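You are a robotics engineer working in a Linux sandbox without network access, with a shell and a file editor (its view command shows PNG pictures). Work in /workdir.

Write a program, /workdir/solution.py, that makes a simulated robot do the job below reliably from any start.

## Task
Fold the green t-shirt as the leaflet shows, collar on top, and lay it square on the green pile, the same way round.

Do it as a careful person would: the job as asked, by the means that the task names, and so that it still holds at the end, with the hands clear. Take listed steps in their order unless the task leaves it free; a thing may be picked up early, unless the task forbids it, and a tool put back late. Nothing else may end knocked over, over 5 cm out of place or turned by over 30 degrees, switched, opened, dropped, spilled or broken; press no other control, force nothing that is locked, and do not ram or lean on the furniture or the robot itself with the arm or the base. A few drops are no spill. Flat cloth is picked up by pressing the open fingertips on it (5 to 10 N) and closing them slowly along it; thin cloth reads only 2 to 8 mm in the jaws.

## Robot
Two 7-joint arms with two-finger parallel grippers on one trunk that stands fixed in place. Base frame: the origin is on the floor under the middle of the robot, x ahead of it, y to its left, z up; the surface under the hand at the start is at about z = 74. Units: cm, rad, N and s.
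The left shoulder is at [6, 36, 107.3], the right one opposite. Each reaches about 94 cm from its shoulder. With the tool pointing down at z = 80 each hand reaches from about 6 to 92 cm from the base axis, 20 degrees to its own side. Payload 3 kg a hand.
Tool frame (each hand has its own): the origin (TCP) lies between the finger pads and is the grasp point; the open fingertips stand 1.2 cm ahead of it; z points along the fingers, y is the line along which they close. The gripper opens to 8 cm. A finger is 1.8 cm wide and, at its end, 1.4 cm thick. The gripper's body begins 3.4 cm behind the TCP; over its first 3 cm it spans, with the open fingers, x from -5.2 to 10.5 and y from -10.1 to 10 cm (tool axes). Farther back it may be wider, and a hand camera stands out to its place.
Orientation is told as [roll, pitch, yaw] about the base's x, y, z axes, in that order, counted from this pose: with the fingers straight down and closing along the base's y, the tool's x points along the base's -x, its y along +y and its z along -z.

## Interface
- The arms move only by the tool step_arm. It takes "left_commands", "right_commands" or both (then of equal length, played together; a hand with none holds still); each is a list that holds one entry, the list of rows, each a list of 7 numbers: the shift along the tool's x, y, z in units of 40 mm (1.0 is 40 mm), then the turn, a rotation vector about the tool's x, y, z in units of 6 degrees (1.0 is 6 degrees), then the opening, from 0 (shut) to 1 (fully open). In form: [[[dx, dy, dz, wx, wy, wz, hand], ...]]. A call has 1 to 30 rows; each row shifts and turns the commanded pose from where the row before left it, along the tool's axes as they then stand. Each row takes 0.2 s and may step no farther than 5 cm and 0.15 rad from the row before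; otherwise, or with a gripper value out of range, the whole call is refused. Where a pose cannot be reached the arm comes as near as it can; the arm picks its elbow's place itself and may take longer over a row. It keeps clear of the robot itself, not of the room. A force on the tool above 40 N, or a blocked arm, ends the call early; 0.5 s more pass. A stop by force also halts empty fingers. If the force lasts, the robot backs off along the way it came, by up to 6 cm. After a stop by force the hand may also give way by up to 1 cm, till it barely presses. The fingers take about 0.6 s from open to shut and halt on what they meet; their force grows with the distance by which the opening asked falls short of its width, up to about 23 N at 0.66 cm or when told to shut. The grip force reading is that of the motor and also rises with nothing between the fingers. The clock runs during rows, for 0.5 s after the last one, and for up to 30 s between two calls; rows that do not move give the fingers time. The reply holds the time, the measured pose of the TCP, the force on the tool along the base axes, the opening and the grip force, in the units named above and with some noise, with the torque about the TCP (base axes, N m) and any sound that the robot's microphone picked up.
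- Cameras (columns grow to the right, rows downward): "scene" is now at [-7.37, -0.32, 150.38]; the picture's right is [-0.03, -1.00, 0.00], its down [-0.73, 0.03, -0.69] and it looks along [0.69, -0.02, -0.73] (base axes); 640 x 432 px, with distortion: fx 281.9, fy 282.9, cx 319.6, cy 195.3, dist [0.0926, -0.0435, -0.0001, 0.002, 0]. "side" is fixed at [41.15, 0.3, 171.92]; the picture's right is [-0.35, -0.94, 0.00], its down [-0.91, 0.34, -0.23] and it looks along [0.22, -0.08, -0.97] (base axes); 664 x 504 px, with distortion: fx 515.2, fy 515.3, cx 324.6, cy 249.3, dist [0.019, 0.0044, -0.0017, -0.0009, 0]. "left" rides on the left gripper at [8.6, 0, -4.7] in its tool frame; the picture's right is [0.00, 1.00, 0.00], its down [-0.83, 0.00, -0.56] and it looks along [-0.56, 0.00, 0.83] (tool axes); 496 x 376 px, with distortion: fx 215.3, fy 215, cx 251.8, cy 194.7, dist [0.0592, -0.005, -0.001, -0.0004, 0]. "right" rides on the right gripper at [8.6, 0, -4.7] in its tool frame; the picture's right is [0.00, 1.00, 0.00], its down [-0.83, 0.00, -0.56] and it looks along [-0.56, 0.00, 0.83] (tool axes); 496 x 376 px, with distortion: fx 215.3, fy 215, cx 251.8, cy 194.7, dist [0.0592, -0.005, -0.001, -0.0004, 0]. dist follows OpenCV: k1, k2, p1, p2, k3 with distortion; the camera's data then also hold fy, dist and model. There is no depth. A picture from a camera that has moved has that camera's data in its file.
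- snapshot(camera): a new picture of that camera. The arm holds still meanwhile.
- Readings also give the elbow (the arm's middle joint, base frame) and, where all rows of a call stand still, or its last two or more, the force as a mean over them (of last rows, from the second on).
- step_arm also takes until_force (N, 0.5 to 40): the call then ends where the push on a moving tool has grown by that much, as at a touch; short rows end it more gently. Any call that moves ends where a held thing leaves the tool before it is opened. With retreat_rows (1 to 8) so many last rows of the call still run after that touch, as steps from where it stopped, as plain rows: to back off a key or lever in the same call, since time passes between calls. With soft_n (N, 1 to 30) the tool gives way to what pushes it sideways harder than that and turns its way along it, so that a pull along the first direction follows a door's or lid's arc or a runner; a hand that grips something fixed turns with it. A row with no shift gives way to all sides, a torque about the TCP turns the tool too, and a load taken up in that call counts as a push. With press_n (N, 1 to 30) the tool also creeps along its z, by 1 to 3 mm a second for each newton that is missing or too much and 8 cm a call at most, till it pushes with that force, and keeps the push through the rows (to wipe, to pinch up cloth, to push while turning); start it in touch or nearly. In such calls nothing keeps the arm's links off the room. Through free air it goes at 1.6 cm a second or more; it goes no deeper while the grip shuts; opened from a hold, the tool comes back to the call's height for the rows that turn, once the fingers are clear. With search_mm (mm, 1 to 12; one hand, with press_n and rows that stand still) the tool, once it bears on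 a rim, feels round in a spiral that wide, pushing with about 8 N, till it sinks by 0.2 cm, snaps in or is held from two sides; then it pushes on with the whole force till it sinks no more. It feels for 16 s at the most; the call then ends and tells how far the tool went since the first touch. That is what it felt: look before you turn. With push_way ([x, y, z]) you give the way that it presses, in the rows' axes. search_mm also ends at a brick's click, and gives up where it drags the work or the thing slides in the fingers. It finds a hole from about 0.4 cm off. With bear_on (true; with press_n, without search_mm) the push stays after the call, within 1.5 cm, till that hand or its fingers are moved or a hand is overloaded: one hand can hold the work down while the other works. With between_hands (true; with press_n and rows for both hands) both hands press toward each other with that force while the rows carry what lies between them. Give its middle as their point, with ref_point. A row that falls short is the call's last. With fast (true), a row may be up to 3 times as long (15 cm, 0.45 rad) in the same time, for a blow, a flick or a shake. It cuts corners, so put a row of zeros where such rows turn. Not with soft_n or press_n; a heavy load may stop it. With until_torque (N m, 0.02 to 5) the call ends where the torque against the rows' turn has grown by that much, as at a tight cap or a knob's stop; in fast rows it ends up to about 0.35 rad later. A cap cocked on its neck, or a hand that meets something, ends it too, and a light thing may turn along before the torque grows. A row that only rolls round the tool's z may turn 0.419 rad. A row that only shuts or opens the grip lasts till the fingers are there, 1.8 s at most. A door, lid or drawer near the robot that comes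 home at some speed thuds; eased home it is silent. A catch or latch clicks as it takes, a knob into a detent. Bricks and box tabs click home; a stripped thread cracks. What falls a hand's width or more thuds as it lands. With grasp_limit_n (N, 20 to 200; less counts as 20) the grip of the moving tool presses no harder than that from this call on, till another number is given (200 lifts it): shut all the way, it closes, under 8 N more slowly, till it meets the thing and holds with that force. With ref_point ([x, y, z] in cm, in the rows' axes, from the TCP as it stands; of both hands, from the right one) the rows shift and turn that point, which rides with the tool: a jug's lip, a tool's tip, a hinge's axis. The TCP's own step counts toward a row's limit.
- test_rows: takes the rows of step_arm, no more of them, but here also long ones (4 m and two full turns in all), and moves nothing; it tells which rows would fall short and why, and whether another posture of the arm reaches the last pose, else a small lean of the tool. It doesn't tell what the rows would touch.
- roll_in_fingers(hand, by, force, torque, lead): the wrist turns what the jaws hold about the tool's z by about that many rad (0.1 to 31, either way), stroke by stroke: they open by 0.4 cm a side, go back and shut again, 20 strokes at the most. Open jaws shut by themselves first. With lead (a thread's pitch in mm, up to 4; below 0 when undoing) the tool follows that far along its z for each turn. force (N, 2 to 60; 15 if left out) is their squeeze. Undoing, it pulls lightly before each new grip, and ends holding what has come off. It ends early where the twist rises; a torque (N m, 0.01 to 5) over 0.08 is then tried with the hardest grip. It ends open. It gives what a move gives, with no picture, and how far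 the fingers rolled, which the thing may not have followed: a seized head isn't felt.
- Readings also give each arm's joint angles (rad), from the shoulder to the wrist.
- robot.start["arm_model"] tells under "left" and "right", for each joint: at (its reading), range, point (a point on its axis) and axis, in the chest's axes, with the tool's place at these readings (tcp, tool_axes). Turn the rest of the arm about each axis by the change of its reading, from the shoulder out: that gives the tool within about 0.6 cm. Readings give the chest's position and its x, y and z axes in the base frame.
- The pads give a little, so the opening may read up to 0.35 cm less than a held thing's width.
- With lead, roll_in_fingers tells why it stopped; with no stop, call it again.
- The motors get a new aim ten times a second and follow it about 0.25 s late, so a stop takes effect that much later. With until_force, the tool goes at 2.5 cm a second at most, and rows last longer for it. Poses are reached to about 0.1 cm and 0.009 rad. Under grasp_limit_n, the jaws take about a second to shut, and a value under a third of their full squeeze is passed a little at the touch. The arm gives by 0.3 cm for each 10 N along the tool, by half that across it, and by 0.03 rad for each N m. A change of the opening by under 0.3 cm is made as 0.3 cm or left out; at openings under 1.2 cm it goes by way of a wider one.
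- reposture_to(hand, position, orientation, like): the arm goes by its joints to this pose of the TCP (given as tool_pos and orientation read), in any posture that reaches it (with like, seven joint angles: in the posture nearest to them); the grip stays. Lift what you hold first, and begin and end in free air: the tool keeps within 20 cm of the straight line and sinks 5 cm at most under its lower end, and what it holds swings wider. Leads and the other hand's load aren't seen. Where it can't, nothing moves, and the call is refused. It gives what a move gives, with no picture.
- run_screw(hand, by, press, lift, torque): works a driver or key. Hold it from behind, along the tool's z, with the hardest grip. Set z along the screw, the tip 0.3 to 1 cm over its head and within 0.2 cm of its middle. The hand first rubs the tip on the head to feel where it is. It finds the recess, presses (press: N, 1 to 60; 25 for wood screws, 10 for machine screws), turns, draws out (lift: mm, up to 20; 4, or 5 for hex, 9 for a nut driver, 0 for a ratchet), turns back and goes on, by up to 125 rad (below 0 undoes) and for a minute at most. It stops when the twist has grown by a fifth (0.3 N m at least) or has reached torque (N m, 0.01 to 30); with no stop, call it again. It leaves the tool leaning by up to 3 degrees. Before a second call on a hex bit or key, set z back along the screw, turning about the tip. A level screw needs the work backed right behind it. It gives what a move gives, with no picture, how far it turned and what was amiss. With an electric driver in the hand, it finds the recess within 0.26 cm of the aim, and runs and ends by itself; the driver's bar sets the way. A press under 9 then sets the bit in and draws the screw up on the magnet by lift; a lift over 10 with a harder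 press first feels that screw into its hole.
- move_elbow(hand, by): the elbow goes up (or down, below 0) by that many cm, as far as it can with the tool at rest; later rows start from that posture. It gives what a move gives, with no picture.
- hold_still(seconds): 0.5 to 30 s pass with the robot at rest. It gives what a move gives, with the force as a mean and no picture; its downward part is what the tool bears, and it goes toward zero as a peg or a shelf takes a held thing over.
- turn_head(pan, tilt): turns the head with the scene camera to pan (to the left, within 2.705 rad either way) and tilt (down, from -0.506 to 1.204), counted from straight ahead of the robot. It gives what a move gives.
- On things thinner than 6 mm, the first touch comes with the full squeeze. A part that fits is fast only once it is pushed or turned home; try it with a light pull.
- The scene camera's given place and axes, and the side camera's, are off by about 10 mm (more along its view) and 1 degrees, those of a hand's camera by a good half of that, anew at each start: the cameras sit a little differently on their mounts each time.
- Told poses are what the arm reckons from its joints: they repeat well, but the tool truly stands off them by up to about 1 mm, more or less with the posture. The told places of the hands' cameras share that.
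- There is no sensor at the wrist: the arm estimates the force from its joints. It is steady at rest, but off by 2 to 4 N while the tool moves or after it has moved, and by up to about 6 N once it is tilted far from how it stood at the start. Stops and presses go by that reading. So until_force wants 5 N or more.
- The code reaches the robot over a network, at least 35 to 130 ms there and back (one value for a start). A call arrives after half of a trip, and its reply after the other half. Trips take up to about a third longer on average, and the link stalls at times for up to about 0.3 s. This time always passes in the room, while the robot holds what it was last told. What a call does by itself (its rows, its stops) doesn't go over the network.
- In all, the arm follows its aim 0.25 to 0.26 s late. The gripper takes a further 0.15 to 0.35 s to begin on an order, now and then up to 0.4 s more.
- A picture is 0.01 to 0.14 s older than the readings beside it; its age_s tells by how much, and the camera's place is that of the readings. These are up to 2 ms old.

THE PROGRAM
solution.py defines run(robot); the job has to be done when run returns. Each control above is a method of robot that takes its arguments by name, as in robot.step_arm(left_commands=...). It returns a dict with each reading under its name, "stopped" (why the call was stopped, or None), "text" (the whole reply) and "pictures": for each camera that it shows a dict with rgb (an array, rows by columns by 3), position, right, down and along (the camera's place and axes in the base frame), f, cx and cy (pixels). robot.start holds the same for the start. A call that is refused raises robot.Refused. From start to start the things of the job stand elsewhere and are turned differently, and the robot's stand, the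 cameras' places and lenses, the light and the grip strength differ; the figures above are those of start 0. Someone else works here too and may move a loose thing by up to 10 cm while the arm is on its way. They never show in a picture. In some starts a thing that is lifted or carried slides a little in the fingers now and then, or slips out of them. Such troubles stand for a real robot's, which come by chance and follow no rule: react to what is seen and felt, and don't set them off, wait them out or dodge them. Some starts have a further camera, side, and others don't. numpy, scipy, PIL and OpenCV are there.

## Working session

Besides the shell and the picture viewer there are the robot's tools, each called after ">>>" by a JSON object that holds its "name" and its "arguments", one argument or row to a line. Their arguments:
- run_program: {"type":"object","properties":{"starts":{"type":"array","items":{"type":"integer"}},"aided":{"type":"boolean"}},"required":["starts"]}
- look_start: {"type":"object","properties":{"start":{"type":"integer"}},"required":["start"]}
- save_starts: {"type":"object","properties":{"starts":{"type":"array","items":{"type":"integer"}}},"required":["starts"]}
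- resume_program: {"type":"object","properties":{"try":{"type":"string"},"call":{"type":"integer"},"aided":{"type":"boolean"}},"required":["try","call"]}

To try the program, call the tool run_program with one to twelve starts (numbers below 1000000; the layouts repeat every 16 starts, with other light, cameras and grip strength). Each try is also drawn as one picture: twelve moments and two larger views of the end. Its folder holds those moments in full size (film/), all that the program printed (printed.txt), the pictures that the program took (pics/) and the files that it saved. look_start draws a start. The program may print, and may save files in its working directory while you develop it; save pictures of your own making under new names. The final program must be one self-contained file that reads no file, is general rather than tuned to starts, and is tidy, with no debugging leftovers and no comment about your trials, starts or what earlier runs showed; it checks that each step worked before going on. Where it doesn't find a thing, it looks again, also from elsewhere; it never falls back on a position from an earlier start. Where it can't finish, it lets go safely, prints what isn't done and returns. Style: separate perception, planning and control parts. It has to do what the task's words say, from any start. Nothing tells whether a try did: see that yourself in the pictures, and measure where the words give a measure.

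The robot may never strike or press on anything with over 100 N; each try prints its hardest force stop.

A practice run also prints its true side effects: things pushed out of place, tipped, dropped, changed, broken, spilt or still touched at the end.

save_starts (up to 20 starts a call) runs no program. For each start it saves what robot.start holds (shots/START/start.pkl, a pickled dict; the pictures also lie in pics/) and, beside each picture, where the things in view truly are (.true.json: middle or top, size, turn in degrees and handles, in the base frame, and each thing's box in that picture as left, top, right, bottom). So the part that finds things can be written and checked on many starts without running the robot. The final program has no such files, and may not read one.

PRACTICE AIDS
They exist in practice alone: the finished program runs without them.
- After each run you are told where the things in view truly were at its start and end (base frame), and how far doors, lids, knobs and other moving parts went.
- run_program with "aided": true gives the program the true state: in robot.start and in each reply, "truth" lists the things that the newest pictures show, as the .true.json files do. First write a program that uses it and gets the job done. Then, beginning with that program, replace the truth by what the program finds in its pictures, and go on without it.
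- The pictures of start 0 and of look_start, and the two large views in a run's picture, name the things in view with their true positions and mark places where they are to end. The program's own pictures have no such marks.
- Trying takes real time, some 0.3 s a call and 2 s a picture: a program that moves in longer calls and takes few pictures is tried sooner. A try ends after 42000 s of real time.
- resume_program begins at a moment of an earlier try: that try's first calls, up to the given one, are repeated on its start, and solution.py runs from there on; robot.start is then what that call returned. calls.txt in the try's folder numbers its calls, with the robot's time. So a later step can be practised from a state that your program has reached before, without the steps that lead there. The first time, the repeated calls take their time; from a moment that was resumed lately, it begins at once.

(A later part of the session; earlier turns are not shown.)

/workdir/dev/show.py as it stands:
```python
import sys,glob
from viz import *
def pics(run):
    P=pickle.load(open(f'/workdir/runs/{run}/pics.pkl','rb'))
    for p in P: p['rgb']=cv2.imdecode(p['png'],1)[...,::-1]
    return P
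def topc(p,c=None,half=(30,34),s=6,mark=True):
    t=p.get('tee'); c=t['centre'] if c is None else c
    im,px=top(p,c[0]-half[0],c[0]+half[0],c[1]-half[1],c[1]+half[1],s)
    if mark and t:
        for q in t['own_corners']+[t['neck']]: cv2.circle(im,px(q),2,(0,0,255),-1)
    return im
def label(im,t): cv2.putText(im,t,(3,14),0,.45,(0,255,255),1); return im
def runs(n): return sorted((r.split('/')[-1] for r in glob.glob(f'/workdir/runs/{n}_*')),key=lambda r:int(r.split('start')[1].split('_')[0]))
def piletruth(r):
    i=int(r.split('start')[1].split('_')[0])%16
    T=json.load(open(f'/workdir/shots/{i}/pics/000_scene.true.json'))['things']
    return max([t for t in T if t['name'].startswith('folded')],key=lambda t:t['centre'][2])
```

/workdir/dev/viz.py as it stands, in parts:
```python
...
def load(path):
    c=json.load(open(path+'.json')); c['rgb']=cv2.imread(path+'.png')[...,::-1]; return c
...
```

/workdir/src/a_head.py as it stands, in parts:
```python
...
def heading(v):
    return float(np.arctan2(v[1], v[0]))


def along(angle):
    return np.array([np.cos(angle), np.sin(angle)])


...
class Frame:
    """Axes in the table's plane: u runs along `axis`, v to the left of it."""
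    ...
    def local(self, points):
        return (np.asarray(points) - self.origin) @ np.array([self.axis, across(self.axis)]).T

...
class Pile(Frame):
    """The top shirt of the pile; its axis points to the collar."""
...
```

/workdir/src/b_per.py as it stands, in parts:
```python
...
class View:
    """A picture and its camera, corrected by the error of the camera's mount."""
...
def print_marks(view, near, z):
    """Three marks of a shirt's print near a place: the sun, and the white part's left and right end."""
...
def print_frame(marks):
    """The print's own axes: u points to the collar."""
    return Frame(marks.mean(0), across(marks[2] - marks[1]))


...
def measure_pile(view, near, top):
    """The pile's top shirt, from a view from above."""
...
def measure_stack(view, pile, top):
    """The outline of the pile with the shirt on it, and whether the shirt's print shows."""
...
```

```bash
cd /workdir/runs; for s in 5 2 11; do echo == $s; grep -E "measure_pile|push_pile\]|lay_out" 016_start$s/log.txt | sed -E 's/ F\[[^]]*\]//g;s/ [0-9]+s clk/ /; s/ q\[.*//; s/\[[a-z_\/]*push_pile\]//' | awk '{printf "%s ; ", $0} END {print ""}' | sed 's/  */ /g' | cut -c1-1900; done; tail -12 016_start11/log.txt | sed -E 's/ F\[[^]]*\]//g;s/ [0-9]+s clk/ /' | cut -c1-150
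```

```text
== 5
 >> measure_pile Pile [ 35.4 -25.6] a6.8 21.8x17.9 ; >> lay_out ['[61.0, 0.0]', '[41.3, -41.0]'] ; #27 test every row is in reach ; #28 35.5 R[33.9,-13.0,78.0] w7.99 ; #29 38.7 R[40.1,-30.8,76.0] w7.99 ; #30 40.3 R[39.6,-27.4,89.0] w7.99 ; >> measure_pile Pile [ 40.2 -41. ] a4.8 21.9x17.8 ; #202 test every row is in reach ; #203 378.3 R[41.2,-53.8,78.0] w7.99 ; #204 381.5 R[36.3,-36.0,76.0] w7.99 ; #205 383.1 R[36.5,-39.4,89.0] w7.99 ; >> measure_pile Pile [ 38.1 -23.6] a7.2 27.2x21.3 ; #208 test every row is in reach ; #209 387.3 R[55.4,-21.6,78.0] w7.99 ; #210 389.1 R[50.2,-23.1,75.9] w7.99 ; #211 390.6 R[53.6,-22.7,88.9] w7.99 ; >> measure_pile Pile [ 38. -23.6] a6.8 27.2x21.3 ; #214 test every row is in reach ; #215 394.5 R[55.3,-21.7,77.8] w7.99 ; #216 396.3 R[50.1,-23.2,75.9] w7.99 ; #217 397.9 R[53.6,-22.7,88.9] w7.99 ; >> measure_pile Pile [ 38.1 -23.6] a7.0 27.2x21.3 ; #220 test every row is in reach ; #221 402.2 R[55.4,-21.6,78.0] w7.99 ; #222 404.0 R[50.2,-23.1,75.9] w7.99 ; #223 405.5 R[53.6,-22.7,88.9] w7.99 ; >> measure_pile Pile [ 38. -23.6] a6.7 27.2x21.3 ; 
== 2
 >> measure_pile Pile [42.6 -4. ] a5.5 22.0x18.1 ; >> lay_out ['[66.0, 0.0]', '[53.5, -33.0]'] ; #28 test every row is in reach ; #29 41.8 R[41.4,8.8,78.0] w8.0 ; #30 46.6 R[52.5,-22.8,76.0] w8.0 ; #31 48.2 R[52.3,-19.3,89.1] w8.0 ; >> measure_pile Pile [ 52.1 -32.8] a3.4 21.9x17.8 ; #216 test every row is in reach ; #217 399.8 R[52.8,-45.4,78.0] w8.0 ; #218 404.6 R[43.3,-14.3,76.1] w8.0 ; #219 406.2 R[43.5,-17.8,89.0] w8.0 ; >> measure_pile Pile [44.7 -1.7] a0.2 24.0x21.8 ; #222 test every row is in reach ; #223 410.6 R[44.6,13.0,78.3] w8.0 ; #224 412.2 R[44.0,8.2,76.2] w8.0 ; #225 413.8 R[44.0,11.5,89.2] w8.0 ; >> measure_pile Pile [44.6 -2.1] a0.5 24.1x21.8 ; #229 test every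 row is in reach ; #230 419.7 R[44.4,12.6,78.0] w8.0 ; #231 421.3 R[44.0,8.3,76.0] w8.0 ; #232 422.9 R[43.9,11.8,89.1] w8.0 ; >> measure_pile Pile [44.6 -2.8] a2.3 24.1x21.9 ; #235 test every row is in reach ; #236 427.1 R[60.4,-2.0,78.0] w8.0 ; #237 428.7 R[55.9,-2.8,76.0] w8.0 ; #238 430.4 R[59.4,-2.7,89.0] w8.0 ; >> measure_pile Pile [41.9 -2.6] a-2.3 24.0x21.8 ; 
== 11
 >> measure_pile Pile [36.9 -5.8] a-16.3 21.9x18.2 ; >> lay_out ['[59.0, 2.0]', '[46.1, -31.4]'] ; #26 test every row is in reach ; #27 40.2 R[22.7,-1.6,78.1] w7.99 ; #28 44.1 R[39.3,-11.0,76.0] w7.99 ; #29 45.7 R[35.9,-10.0,89.0] w7.99 ; >> measure_pile Pile [ 51.1 -13.9] a-14.6 22.0x18.0 ; #32 test every row is in reach ; #33 50.4 R[54.3,-1.3,78.0] w7.99 ; #34 53.7 R[48.7,-21.4,76.0] w7.99 ; #35 55.3 R[49.6,-17.9,89.0] w7.99 ; >> measure_pile Pile [ 46. -30.9] a-16.0 21.9x17.8 ; >> measure_pile Pile [ 46. -30.9] a-15.9 22.0x17.8 ; #117 test every row is in reach ; #118 222.6 R[42.4,-43.0,78.1] w7.99 ; #119 226.6 R[43.1,-18.1,76.1] w7.99 ; #120 228.2 R[42.2,-21.5,89.1] w7.99 ; >> measure_pile Pile [45. -7.2] a-21.8 26.8x17.2 ; #123 test every row is in reach ; #124 232.7 R[60.8,-13.5,78.2] w7.99 ; #125 235.1 R[50.4,-11.1,76.2] w7.99 ; #126 236.6 R[53.5,-12.5,89.1] w7.99 ; >> measure_pile Pile [36.9 -4. ] a-31.4 28.1x17.2 ; 
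#121 229.8 [put_pile_back/slide_pile/see_pile/fly]  R[43.4,-9.9,105.2] w7.99 q[0.8,-0.1,-0.2,2.2,-0.0,1.3,0.0]
#122 snap right [put_pile_back/slide_pile/see_pile] pic24
   >> measure_pile Pile [45.  -7.2] a-21.8 26.8x17.2
#123 test [put_pile_back/slide_pile/push_pile] every row is in reach
#124 232.7 [put_pile_back/slide_pile/push_pile]  R[60.8,-13.5,78.2] w7.99 q[0.5,0.6,-0.1,2.0,0.1,0.5,-2.5]
#125 235.1 [put_pile_back/slide_pile/push_pile]  R[50.4,-11.1,76.2] w7.99 q[0.6,0.5,-0.1,2.3,0.2,0.3,-2.4]
#126 236.6 [put_pile_back/slide_pile/push_pile]  R[53.5,-12.5,89.1] w7.99 q[0.6,0.2,-0.1,2.3,0.1,0.6,-2.3]
#127 239.0 [put_pile_back/slide_pile/see_pile/fly]  R[34.4,-7.8,105.1] w7.99 q[0.7,-0.2,0.1,2.3,0.0,1.3,-0.0]
#128 snap right [put_pile_back/slide_pile/see_pile] pic25
   >> measure_pile Pile [36.9 -4. ] a-31.4 28.1x17.2
#129 240.6 [fly]  R[34.5,-6.0,109.1] w7.99 q[0.7,-0.2,0.1,2.2,0.0,1.4,-0.0]
#130 snap right [] pic26
```

```bash
cd /workdir/dev; cat > t9.py <<'E'
from show import *
exec(''.join(open(f'../src/{f}.py').read() for f in('a_head','b_per','c_plan')))
for r in runs('016'):
    o=[]
    for p in pics(r):
        if p['mount'] is None or p['cam']!='right' or not(p['tag']=='survey' or 'see_pile' in p['tag']) or (p['tee'] and p['tee']['centre'][2]>78): continue
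        f=[x for x in p['truth'] if x['name'].startswith('folded')]
        if not f: continue
        t=max(f,key=lambda x:x['centre'][2]); T=Frame(t['centre'][:2],along(np.radians(t['yaw']+90)))
        v=View(p,'right',p['mount']); m=print_marks(v,T.origin,78.1)
        if m is None: o.append(None); continue
        F=print_frame(m); q=measure_pile(v,T.origin,78.1)
        o.append(f"{T.local(F.origin).round(1)}{np.degrees(heading(F.axis)-heading(T.axis)):.1f}/{T.local(q.origin).round(1)}{np.degrees(heading(q.axis)-heading(T.axis)):.1f}")
    print(r[9:],*o[:5])
for r in runs('016'):
    for p in pics(r):
        if 'check_stack' in p['tag']:
            d=pickle.load(open(f'../runs/{r}/data.pkl','rb')); t=max([x for x in p['truth'] if x['name'].startswith('folded')] or [piletruth(r)],key=lambda x:x['centre'][2]); T=Pile(t['centre'][:2],along(np.radians(t['yaw']+90)),21.8,17.9)
            v=View(p,'right',p['mount']); rim,pr=measure_stack(v,T,78.1); l=T.local(rim); F=print_frame(print_marks(v,T.origin,80.3))
            print(r,l.min(0).round(1),l.max(0).round(1),T.local(F.origin).round(1),np.degrees(heading(F.axis)-heading(T.axis)).round(1))
E
python3 t9.py
```

```text
0 [-4.9 -0.4]-6.3/[-0.2  0.1]0.0 [-4.9 -0.4]-6.4/[-0.2  0.1]0.3
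1 [-4.7 -0.6]-5.7/[0.1 0.1]0.5
2 [-5.1 -0.5]-5.8/[-0.3  0.1]-0.3 [-5.  -0.5]-5.5/[-0.3  0.2]1.5 [-5.  -0.5]-5.6/[-0.9  2.2]-4.0 [-5.  -0.5]-6.0/[-0.9  2.2]-4.1 [-5.1 -0.5]-5.9/[-1.   2.2]-3.6
3
4 [-4.8 -0.7]-4.9/[-0.1 -0.2]-0.2 [-4.7 -0.7]-5.7/[-0.1  0. ]1.1 [-4.8 -0.7]-5.7/[-0.1  0.1]1.1
5 [-4.9 -0.6]-6.5/[-0.1 -0.1]-0.3 [-4.9 -0.6]-6.6/[-0.1 -0.1]1.0 [-4.9 -0.7]-5.8/[2.7 1.8]1.3 [-4.9 -0.6]-5.8/[2.7 1.8]1.1 [-4.9 -0.6]-5.7/[2.6 1.8]0.7
7 [-5.  -0.5]-6.0/[-0.2 -0. ]-0.5 [-4.9 -0.5]-5.9/[-0.2  0.1]1.2 [-4.9 -0.5]-6.0/[-0.2  0.1]1.2 [-4.9 -0.5]-5.5/[-1.4  0.7]-33.4
8 [-5.  -0.3]-6.1/[-0.2  0.2]-0.4
10 [-4.7 -0.4]-6.6/[0.1 0.1]-0.4 [-4.7 -0.4]-6.7/[0.1 0.1]0.2 [-4.7 -0.5]-6.5/[0.1 0.1]0.3
11 [-4.8 -0.5]-5.8/[0. 0.]-0.4 [-4.8 -0.6]-5.4/[-0.1  0.1]0.3 [-4.8 -0.5]-6.2/[-0.1  0.2]1.0 [-4.8 -0.6]-6.2/[-0.   0.2]1.2 [-4.9 -0.5]-6.3/[-1.9  0.8]-7.5
13 [-4.7 -0.7]-6.3/[ 0.1 -0.2]0.4
14 [-4.9 -0.7]-6.0/[-0.2 -0.1]0.6 [-4.9 -0.6]-6.9/[-0.2 -0.1]0.5 [-4.9 -0.6]-6.6/[-0.1 -0.1]1.0 [-4.8 -0.6]-6.5/[-0.1 -0.1]1.1
016_start0 [-12.2 -10.6] [10.3  9.8] [-4.7 -0.6] -10.6
016_start4 [-11.7 -10.1] [11.2 10.2] [-2.5 -0.6] -7.3
016_start10 [-11.   -9.5] [11.5 10.6] [-2.5 -0.1] -6.8
016_start14 [-11.9  -9.2] [10.3  9.6] [-3.8 -0.1] -5.2
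```

```bash
cd /workdir; wc -l src/*; cat dev/mk.sh; cat src/a_head.py src/c_plan.py
```

```text
   89 src/a_head.py
  312 src/b_per.py
  266 src/c_plan.py
  113 src/d_ctl.py
  420 src/e_job.py
 1200 total
#!/bin/sh
cd /workdir/src
if [ -z "$1" ]; then cat a_head.py b_per.py c_plan.py d_ctl.py e_job.py > ../solution.py
else cat a_head.py b_per.py c_plan.py d_ctl.py e_job.py ../dev/zdev.py ../dev/$1.py > ../solution.py; fi
python3 -c "compile(open('/workdir/solution.py').read(),'s','exec')"
"""Spreads a crumpled t-shirt, folds it as the leaflet shows and lays it on its pile.

Lengths are in cm and angles in rad, in the robot's base frame.
"""
import itertools
import time

import cv2
import numpy as np
from scipy.optimize import least_squares
from scipy.spatial.transform import Rotation

HANDS = ('left', 'right')
SIGN = {'left': 1, 'right': -1}
TABLE = 74.0
SHIRT_LENGTH, SHIRT_WIDTH = 42.6, 32.0
SLEEVE = (34.0, 24.5)   # its tip's distance from the hem and from the middle line


class Trouble(Exception):
    """A step did not turn out as it should."""


# ---------------------------------------------------------------- geometry

def unit(v):
    v = np.asarray(v, float)
    return v / max(np.linalg.norm(v), 1e-9)


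def heading(v):
    return float(np.arctan2(v[1], v[0]))


def along(angle):
    return np.array([np.cos(angle), np.sin(angle)])


def across(v):
    return np.array([-v[1], v[0]])


def wrap(angle):
    return (angle + np.pi) % (2 * np.pi) - np.pi


def at(xy, z):
    return np.array([xy[0], xy[1], z], float)


def distance(a, b):
    return np.linalg.norm(np.asarray(a, float) - b, axis=-1)


def other(hand):
    return 'right' if hand == 'left' else 'left'


def spin(vector):
    return cv2.Rodrigues(np.array(vector, float))[0]


class Frame:
    """Axes in the table's plane: u runs along `axis`, v to the left of it."""

    def __init__(self, origin, axis):
        self.origin, self.axis = np.array(origin, float), unit(axis)

    def local(self, points):
        return (np.asarray(points) - self.origin) @ np.array([self.axis, across(self.axis)]).T

    def world(self, u, v):
        return self.origin + u * self.axis + v * across(self.axis)


class Pile(Frame):
    """The top shirt of the pile; its axis points to the collar."""

    def __init__(self, origin, axis, length, width):
        super().__init__(origin, axis)
        self.length, self.width = length, width

    def corners(self):
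        return np.array([self.world(u * self.length / 2, v * self.width / 2) for u in (-1, 1) for v in (-1, 1)])

    def moved_to(self, origin):
        return Pile(origin, self.axis, self.length, self.width)


# ---------------------------------------------------------------- planning

SHOULDER = {'left': np.array([6.0, 36.0, 107.3]), 'right': np.array([6.0, -36.0, 107.3])}
YAW_RANGE = {'left': (-3.4, 1.8), 'right': (-1.8, 3.4)}   # counted from the bearing of the tool
EASY_SPAN = (24.0, 68.5)                                  # shoulder to wrist
DOWN = np.diag([-1.0, 1.0, -1.0])
FINGERTIP = 1.2
PINCH_HEIGHT = TABLE + 1.25
FOLD_LOSS = 0.7                                           # what the bend of a fold takes from its width
PUSH_CONE = 0.28                                          # the pile follows a push this far off square
SPLAY = 0.24                                              # lets the hands work side by side


class Pose:
    """Where a hand is to go. At yaw 0 its camera is on the robot's side; `lean` tilts the fingers
    that way by its length; `opening` is in cm. A yaw or opening of None stays as it is."""

    def __init__(self, p, yaw=None, lean=(0.0, 0.0), opening=None):
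        self.p, self.yaw, self.lean, self.opening = np.array(p, float), yaw, np.array(lean, float), opening

    def shifted(self, by):
        return Pose(self.p + by, self.yaw, self.lean, self.opening)


def bearing(hand, p):
    return heading(np.asarray(p)[:2] - SHOULDER[hand][:2])


def tool_axes(yaw, lean):
    return spin([lean[1], -lean[0], 0]) @ spin([0, 0, yaw]) @ DOWN


def wrist_span(hand, p, lean):
    """The distance from shoulder to wrist; takes arrays of places and leans."""
    def normed(v):
        return v / np.linalg.norm(v, axis=-1, keepdims=True)

    tilt = np.linalg.norm(lean, axis=-1, keepdims=True)
    z = np.concatenate([lean * np.sinc(tilt / np.pi), -np.cos(tilt)], -1)
    flange = p - 21.0 * z - SHOULDER[hand]
    out = normed(flange * [1, 1, 0])
    return np.linalg.norm(flange - 8.8 * normed(out - (out * z).sum(-1, keepdims=True) * z), axis=-1)


def strain(hand, p, lean):
    """How far a pose lies outside of the arm's easy reach."""
    span = wrist_span(hand, p, np.asarray(lean, float))
    return np.maximum(0, np.maximum(EASY_SPAN[0] - span, span - EASY_SPAN[1]))


def leaning(hand, p, way, low, high, base=(0.0, 0.0)):
    """The least lean along `way`, within limits and on top of `base`, that brings p into easy reach."""
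    amounts = np.r_[0, np.arange(low, high + 0.01, 0.02)]
    leans = base + amounts[:, None] * way
    return leans[np.argmin(strain(hand, np.asarray(p, float), leans) + 0.1 * np.abs(amounts))]


def aloft(hand, p, yaw=None, opening=None):
    """A pose in the air; the nearer the table, the less it may lean."""
    most = np.clip(0.3 + 0.05 * (p[2] - TABLE - 3), 0.3, 0.9)
    return Pose(p, yaw, leaning(hand, p, along(bearing(hand, p)), -most, most), opening)


def pinching(hand, xy, yaw, opening, z=PINCH_HEIGHT):
    """A pose on the cloth; it leans only so that both fingertips stay level."""
    return Pose(at(xy, z), yaw, leaning(hand, at(xy, z), along(yaw), -0.4, 0.3), opening)


def lifted_off(hand, pose):
    """The way up from the cloth; close to the shoulder it slants outward."""
    high = pose.shifted([0, 0, 9])
    outward = min(8, 1.5 * beyond(EASY_SPAN[0], wrist_span(hand, high.p, high.lean)))
    return [pose.shifted([0, 0, 3]), high.shifted([outward, 0, 0])]


def sideways(hand, forward=0.0):
    """The yaw that closes the fingers along `forward` and has the camera on the hand's own side."""
    return forward - SIGN[hand] * np.pi / 2


def parked(hand):
    return Pose([42, 54 * SIGN[hand], 108], 0.25 * SIGN[hand], opening=8)


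def viewpoint(hand, target, height):
    """A pose from which the hand's camera looks down on a place from about that height."""
    yaw = bearing(hand, target)
    p, lean = at(target - 3 * along(yaw), TABLE + height - 7), -0.3 * along(yaw)
    while wrist_span(hand, p, lean) > EASY_SPAN[1]:
        p, lean = p - at(along(yaw), 0), 0.93 * lean
    while wrist_span(hand, p, lean) < EASY_SPAN[0] + 6:
        p = p + at(along(yaw), 0)
    return Pose(p, yaw, lean, 8)


def calibration_poses(hand, target, count=4):
    """Poses that show the target from well-spread sides and in well-spread parts of the picture."""
    camera, sight = np.array([8.6, 0, -4.7]), np.array([[0, 1, 0], [-0.83, 0, -0.56], [-0.56, 0, 0.83]]).T
    poses, traits = [], []
    for dx, dy, tilt in itertools.product(range(-36, 25, 10), range(-35, 36, 10), (-0.25, 0.25)):
        p = at(target[:2] + [dx, dy], TABLE + 32)
        if p[0] < 28 or distance(p[:2], SHOULDER[hand][:2]) < 36:
            continue
        for yaw in bearing(hand, p) + np.linspace(*(0.75 * np.array(YAW_RANGE[hand])), 8):
            lean = tilt * along(yaw)
            axes = tool_axes(yaw, lean)
            x, y, depth = (target - p - axes @ camera) @ axes @ sight
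            if 25 < depth < 46 and abs(x) < 0.5 * depth and -0.35 < y / depth < 0.08 and not strain(hand, p, lean):
                poses.append(Pose(p, yaw, lean, 8))
                traits.append([*along(yaw), 1.5 * x / depth, 2 * y / depth])
    if len(poses) < count:
        raise Trouble('the pile is out of reach')
    traits = np.array(traits)
    chosen = [int(np.argmax(distance(traits, traits.mean(0))))]
    while len(chosen) < count:
        chosen.append(int(np.argmax(distance(traits[:, None], traits[chosen]).min(1))))
    return sorted((poses[k] for k in chosen), key=lambda pose: -SIGN[hand] * pose.yaw)


def side_by_side(hand, frame, u, v, z, freedom, splay=SPLAY, opening=None):
    """One hand's pose when both work close together, their fingers closing along the frame's axis."""
    p = at(frame.world(u, v), z)
    lean = leaning(hand, p, frame.axis, *freedom, -SIGN[hand] * splay * across(frame.axis))
    return Pose(p, sideways(hand, heading(frame.axis)), lean, opening)


def arc(start, end, bulge, last_height):
    """The points that an edge passes when it is turned over from one place on the table to another."""
    t = np.linspace(0, np.pi, 9)[1:, None]
    heights = PINCH_HEIGHT + bulge * distance(start, end) / 2 * np.sin(t) + (last_height - PINCH_HEIGHT) * t / np.pi
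    return np.hstack([start + (end - start) * (1 - np.cos(t)) / 2, heights])


def hem_lay(hand, start, hem, half):
    """The ways that hang the shirt from its hem and lay it down again, the hem going to `hem`."""
    def stop(back, height):
        p = at(hem + [-back, SIGN[hand] * half], TABLE + height)
        return aloft(hand, p, sideways(hand)) if height > 10 else pinching(hand, p, sideways(hand), None, p[2])

    up = [aloft(hand, at(start + [-4, 0], TABLE + 7)), stop(22, 28), stop(38, 48)]
    return up, [stop(42, 43), stop(30, 30), stop(9, 8), stop(0.5, 2.2)]


def side_fold(hand, start, end, forward, at_hem, last_height):
    """Poses above, on and with one end of a side. The hand at the sleeve leans out of the other arm's way."""
    if at_hem:
        grip = pinching(hand, start, forward, 3.0)
        return [grip.shifted([0, 0, 10]), grip] + [aloft(hand, p) for p in arc(start, end, 0.8, last_height)]
    grip = pinching(hand, start, forward - SIGN[hand] * np.pi, 3.0)
    way = [Pose(p, grip.yaw, along(bearing(hand, p)) * min(0.35, 0.06 * (p[2] - TABLE - 2)), opening)
           for p, opening in [(grip.p + [0, 0, 8], 3.0)] + [(p, None) for p in arc(start, end, 0.8, last_height)]]
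    return [way[0], grip] + way[1:]


def hem_fold(hand, start, end, forward):
    """Poses above, on and with one corner of the hem."""
    frame = Frame((0, 0), along(forward))
    grip = side_by_side(hand, frame, *frame.local(start), PINCH_HEIGHT + 0.1, (0, 0), 0.12, 3.4)
    return [grip.shifted([0, 0, 10]), grip] + [side_by_side(hand, frame, *frame.local(p[:2]), p[2], (-0.25, 0.2), 0.2)
                                               for p in arc(start, end, 0.85, TABLE + 4)]


LAY_PATH = ((14.0, 27.0), (14.0, 21.0), (7.0, 18.5), (-4.0, 9.0), (-9.6, 2.9))   # (u, height) over the pile


def packet_lay(hand, pile, top, v):
    """The way that lays the hanging packet on the pile, collar end first."""
    return [side_by_side(hand, pile, u, v, top + z, (0, min(0.85, 0.2 + 0.04 * z))) for u, z in LAY_PATH]


def pushing(hand, face, way, loaded):
    """Poses in which the open fingers touch the middle of a side of the pile, to push it along `way`.
    They lean to keep the gripper clear of a shirt that lies on top."""
    p = at(face - 1.5 * way, TABLE + 1.95) if loaded else at(face - 0.9 * way, TABLE + 2)
    middle = bearing(hand, p) + np.mean(YAW_RANGE[hand])
    turns = [wrap(heading(w) - middle) for w in ([-way] if loaded else [way, -way])]
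    return [Pose(p, middle + turn, 0.7 * way * loaded, 8) for turn in sorted(turns, key=abs)]


def pushes(pile, goal):
    """Straight pushes that take the pile toward a goal, best first: (the side's middle, its inward normal, the shift)."""
    u, v = pile.local(goal)
    ends, sides = (pile.axis, u, v, pile.length), (across(pile.axis), v, u, pile.width)
    if abs(u) < PUSH_CONE * abs(v) + 1.5:
        order = [sides]
    elif abs(v) < PUSH_CONE * abs(u) + 1.5:
        order = [ends]
    else:
        order = [ends, sides] if u > 0 else [sides, ends]
    for axis, ahead, _, size in order:
        way = axis * np.sign(ahead)
        aside = np.clip((goal - pile.origin) @ across(way), -PUSH_CONE * abs(ahead), PUSH_CONE * abs(ahead))
        yield pile.origin - way * (size / 2 + 0.4), way, way * abs(ahead) + aside * across(way)


class Room:
    """The free part of the table."""

    def __init__(self, near_edge, right_edge, leaflet, half_width):
        self.near_edge, self.right_edge = near_edge, right_edge
        self.leaflet, self.half_width = leaflet, half_width

    def far_limit(self, low, high):
        """x of the leaflet's foot between two values of y; takes arrays."""
        foot = np.array([self.leaflet.world(0, v) for v in np.linspace(-1, 1, 22) * self.half_width])
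        within = (foot[:, 1] > np.asarray(low)[..., None]) & (foot[:, 1] < np.asarray(high)[..., None])
        return np.where(within, foot[:, 0], 120).min(-1)


def beyond(value, limit):
    return np.maximum(value - limit, 0)


def hem_cost(room, hems):
    """How badly it suits to spread the shirt, collar toward the robot, with the middle of its hem at these places."""
    x, y = hems.T
    cost = 5 * beyond(x + 7.6, room.far_limit(y - 19, y + 19)) + 0.3 * beyond(x + 10, room.far_limit(y - 19, y + 19))
    cost += 4 * beyond(room.near_edge + SLEEVE[0] + 2.5, x) + 0.4 * beyond(room.near_edge + SHIRT_LENGTH + 1, x)
    for hand in HANDS:
        def radius(back, aside):
            return distance(hems + [-back, SIGN[hand] * aside], SHOULDER[hand][:2])
        cost += 3 * beyond(28, radius(40, 7)) + 0.2 * beyond(34, radius(40, 7))
        cost += 3 * beyond(radius(SLEEVE[0], -SLEEVE[1]), 78) + 3 * beyond(radius(1, 3), 79.5)
    return cost + 0.3 * beyond(x, 72) + 0.03 * np.abs(y)


def pile_cost(room, pile, top, places):
    """How badly it suits to lay the shirt on the pile at these places."""
    cost = np.zeros(len(places))
    for hand in HANDS:
        side = SIGN[hand] * across(pile.axis)
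        (first, height), last = LAY_PATH[0], LAY_PATH[-1][0]
        p = np.insert(places + first * pile.axis + 7 * side, 2, top + height, axis=1)
        cost += 4 * beyond(wrist_span(hand, p, 0.75 * pile.axis - SPLAY * side), EASY_SPAN[1])
        cost += 3 * beyond(28, distance(places + last * pile.axis + 7 * side, SHOULDER[hand][:2]))
    for corner in pile.corners() - pile.origin:
        x, y = (places + corner).T
        cost += 2 * beyond(room.near_edge - 2, x) + 2 * beyond(room.right_edge - 1, y)
        cost += 2 * beyond(x + 6, room.far_limit(y - 4, y + 4))
    return cost


def overlap(pile, places, hems):
    """How far the pile at each place would reach into the room needed by the shirt at each hem."""
    corners = pile.corners() - pile.origin
    rim = np.concatenate([np.linspace(corners[a], corners[b], 5) for a, b in ((0, 1), (1, 3), (3, 2))])
    depth = np.zeros((len(places), len(hems)))
    for point in rim:
        x, y = np.moveaxis((places + point)[:, None] - hems, -1, 0)
        sleeve = np.minimum(y + SLEEVE[1] + 3, 9.5 - np.abs(x + SLEEVE[0]))
        depth = np.maximum(depth, np.maximum(y + SHIRT_WIDTH / 2 + 4.5, sleeve))
    return depth


def lay_out(room, pile, top):
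    """Where to spread the shirt and where the pile has to be to take it, moving the pile as little as can be."""
    hems = np.array(list(itertools.product(np.arange(54.0, 78), np.arange(-4.0, 15, 2))))
    shifts = np.array(list(itertools.product(np.arange(-14.0, 19, 2), np.arange(-32.0, 27, 2))))
    places = pile.origin + shifts @ np.array([pile.axis, across(pile.axis)])
    short, long = np.sort(np.abs(shifts), axis=1).T
    effort = 4.0 * (long > 0) + 3.0 * (short > PUSH_CONE * long) + 0.15 * distance(shifts, 0)
    cost = hem_cost(room, hems) + (pile_cost(room, pile, top, places) + effort)[:, None] + 4 * overlap(pile, places, hems)
    place, hem = np.unravel_index(np.argmin(cost), cost.shape)
    return hems[hem], places[place]
```

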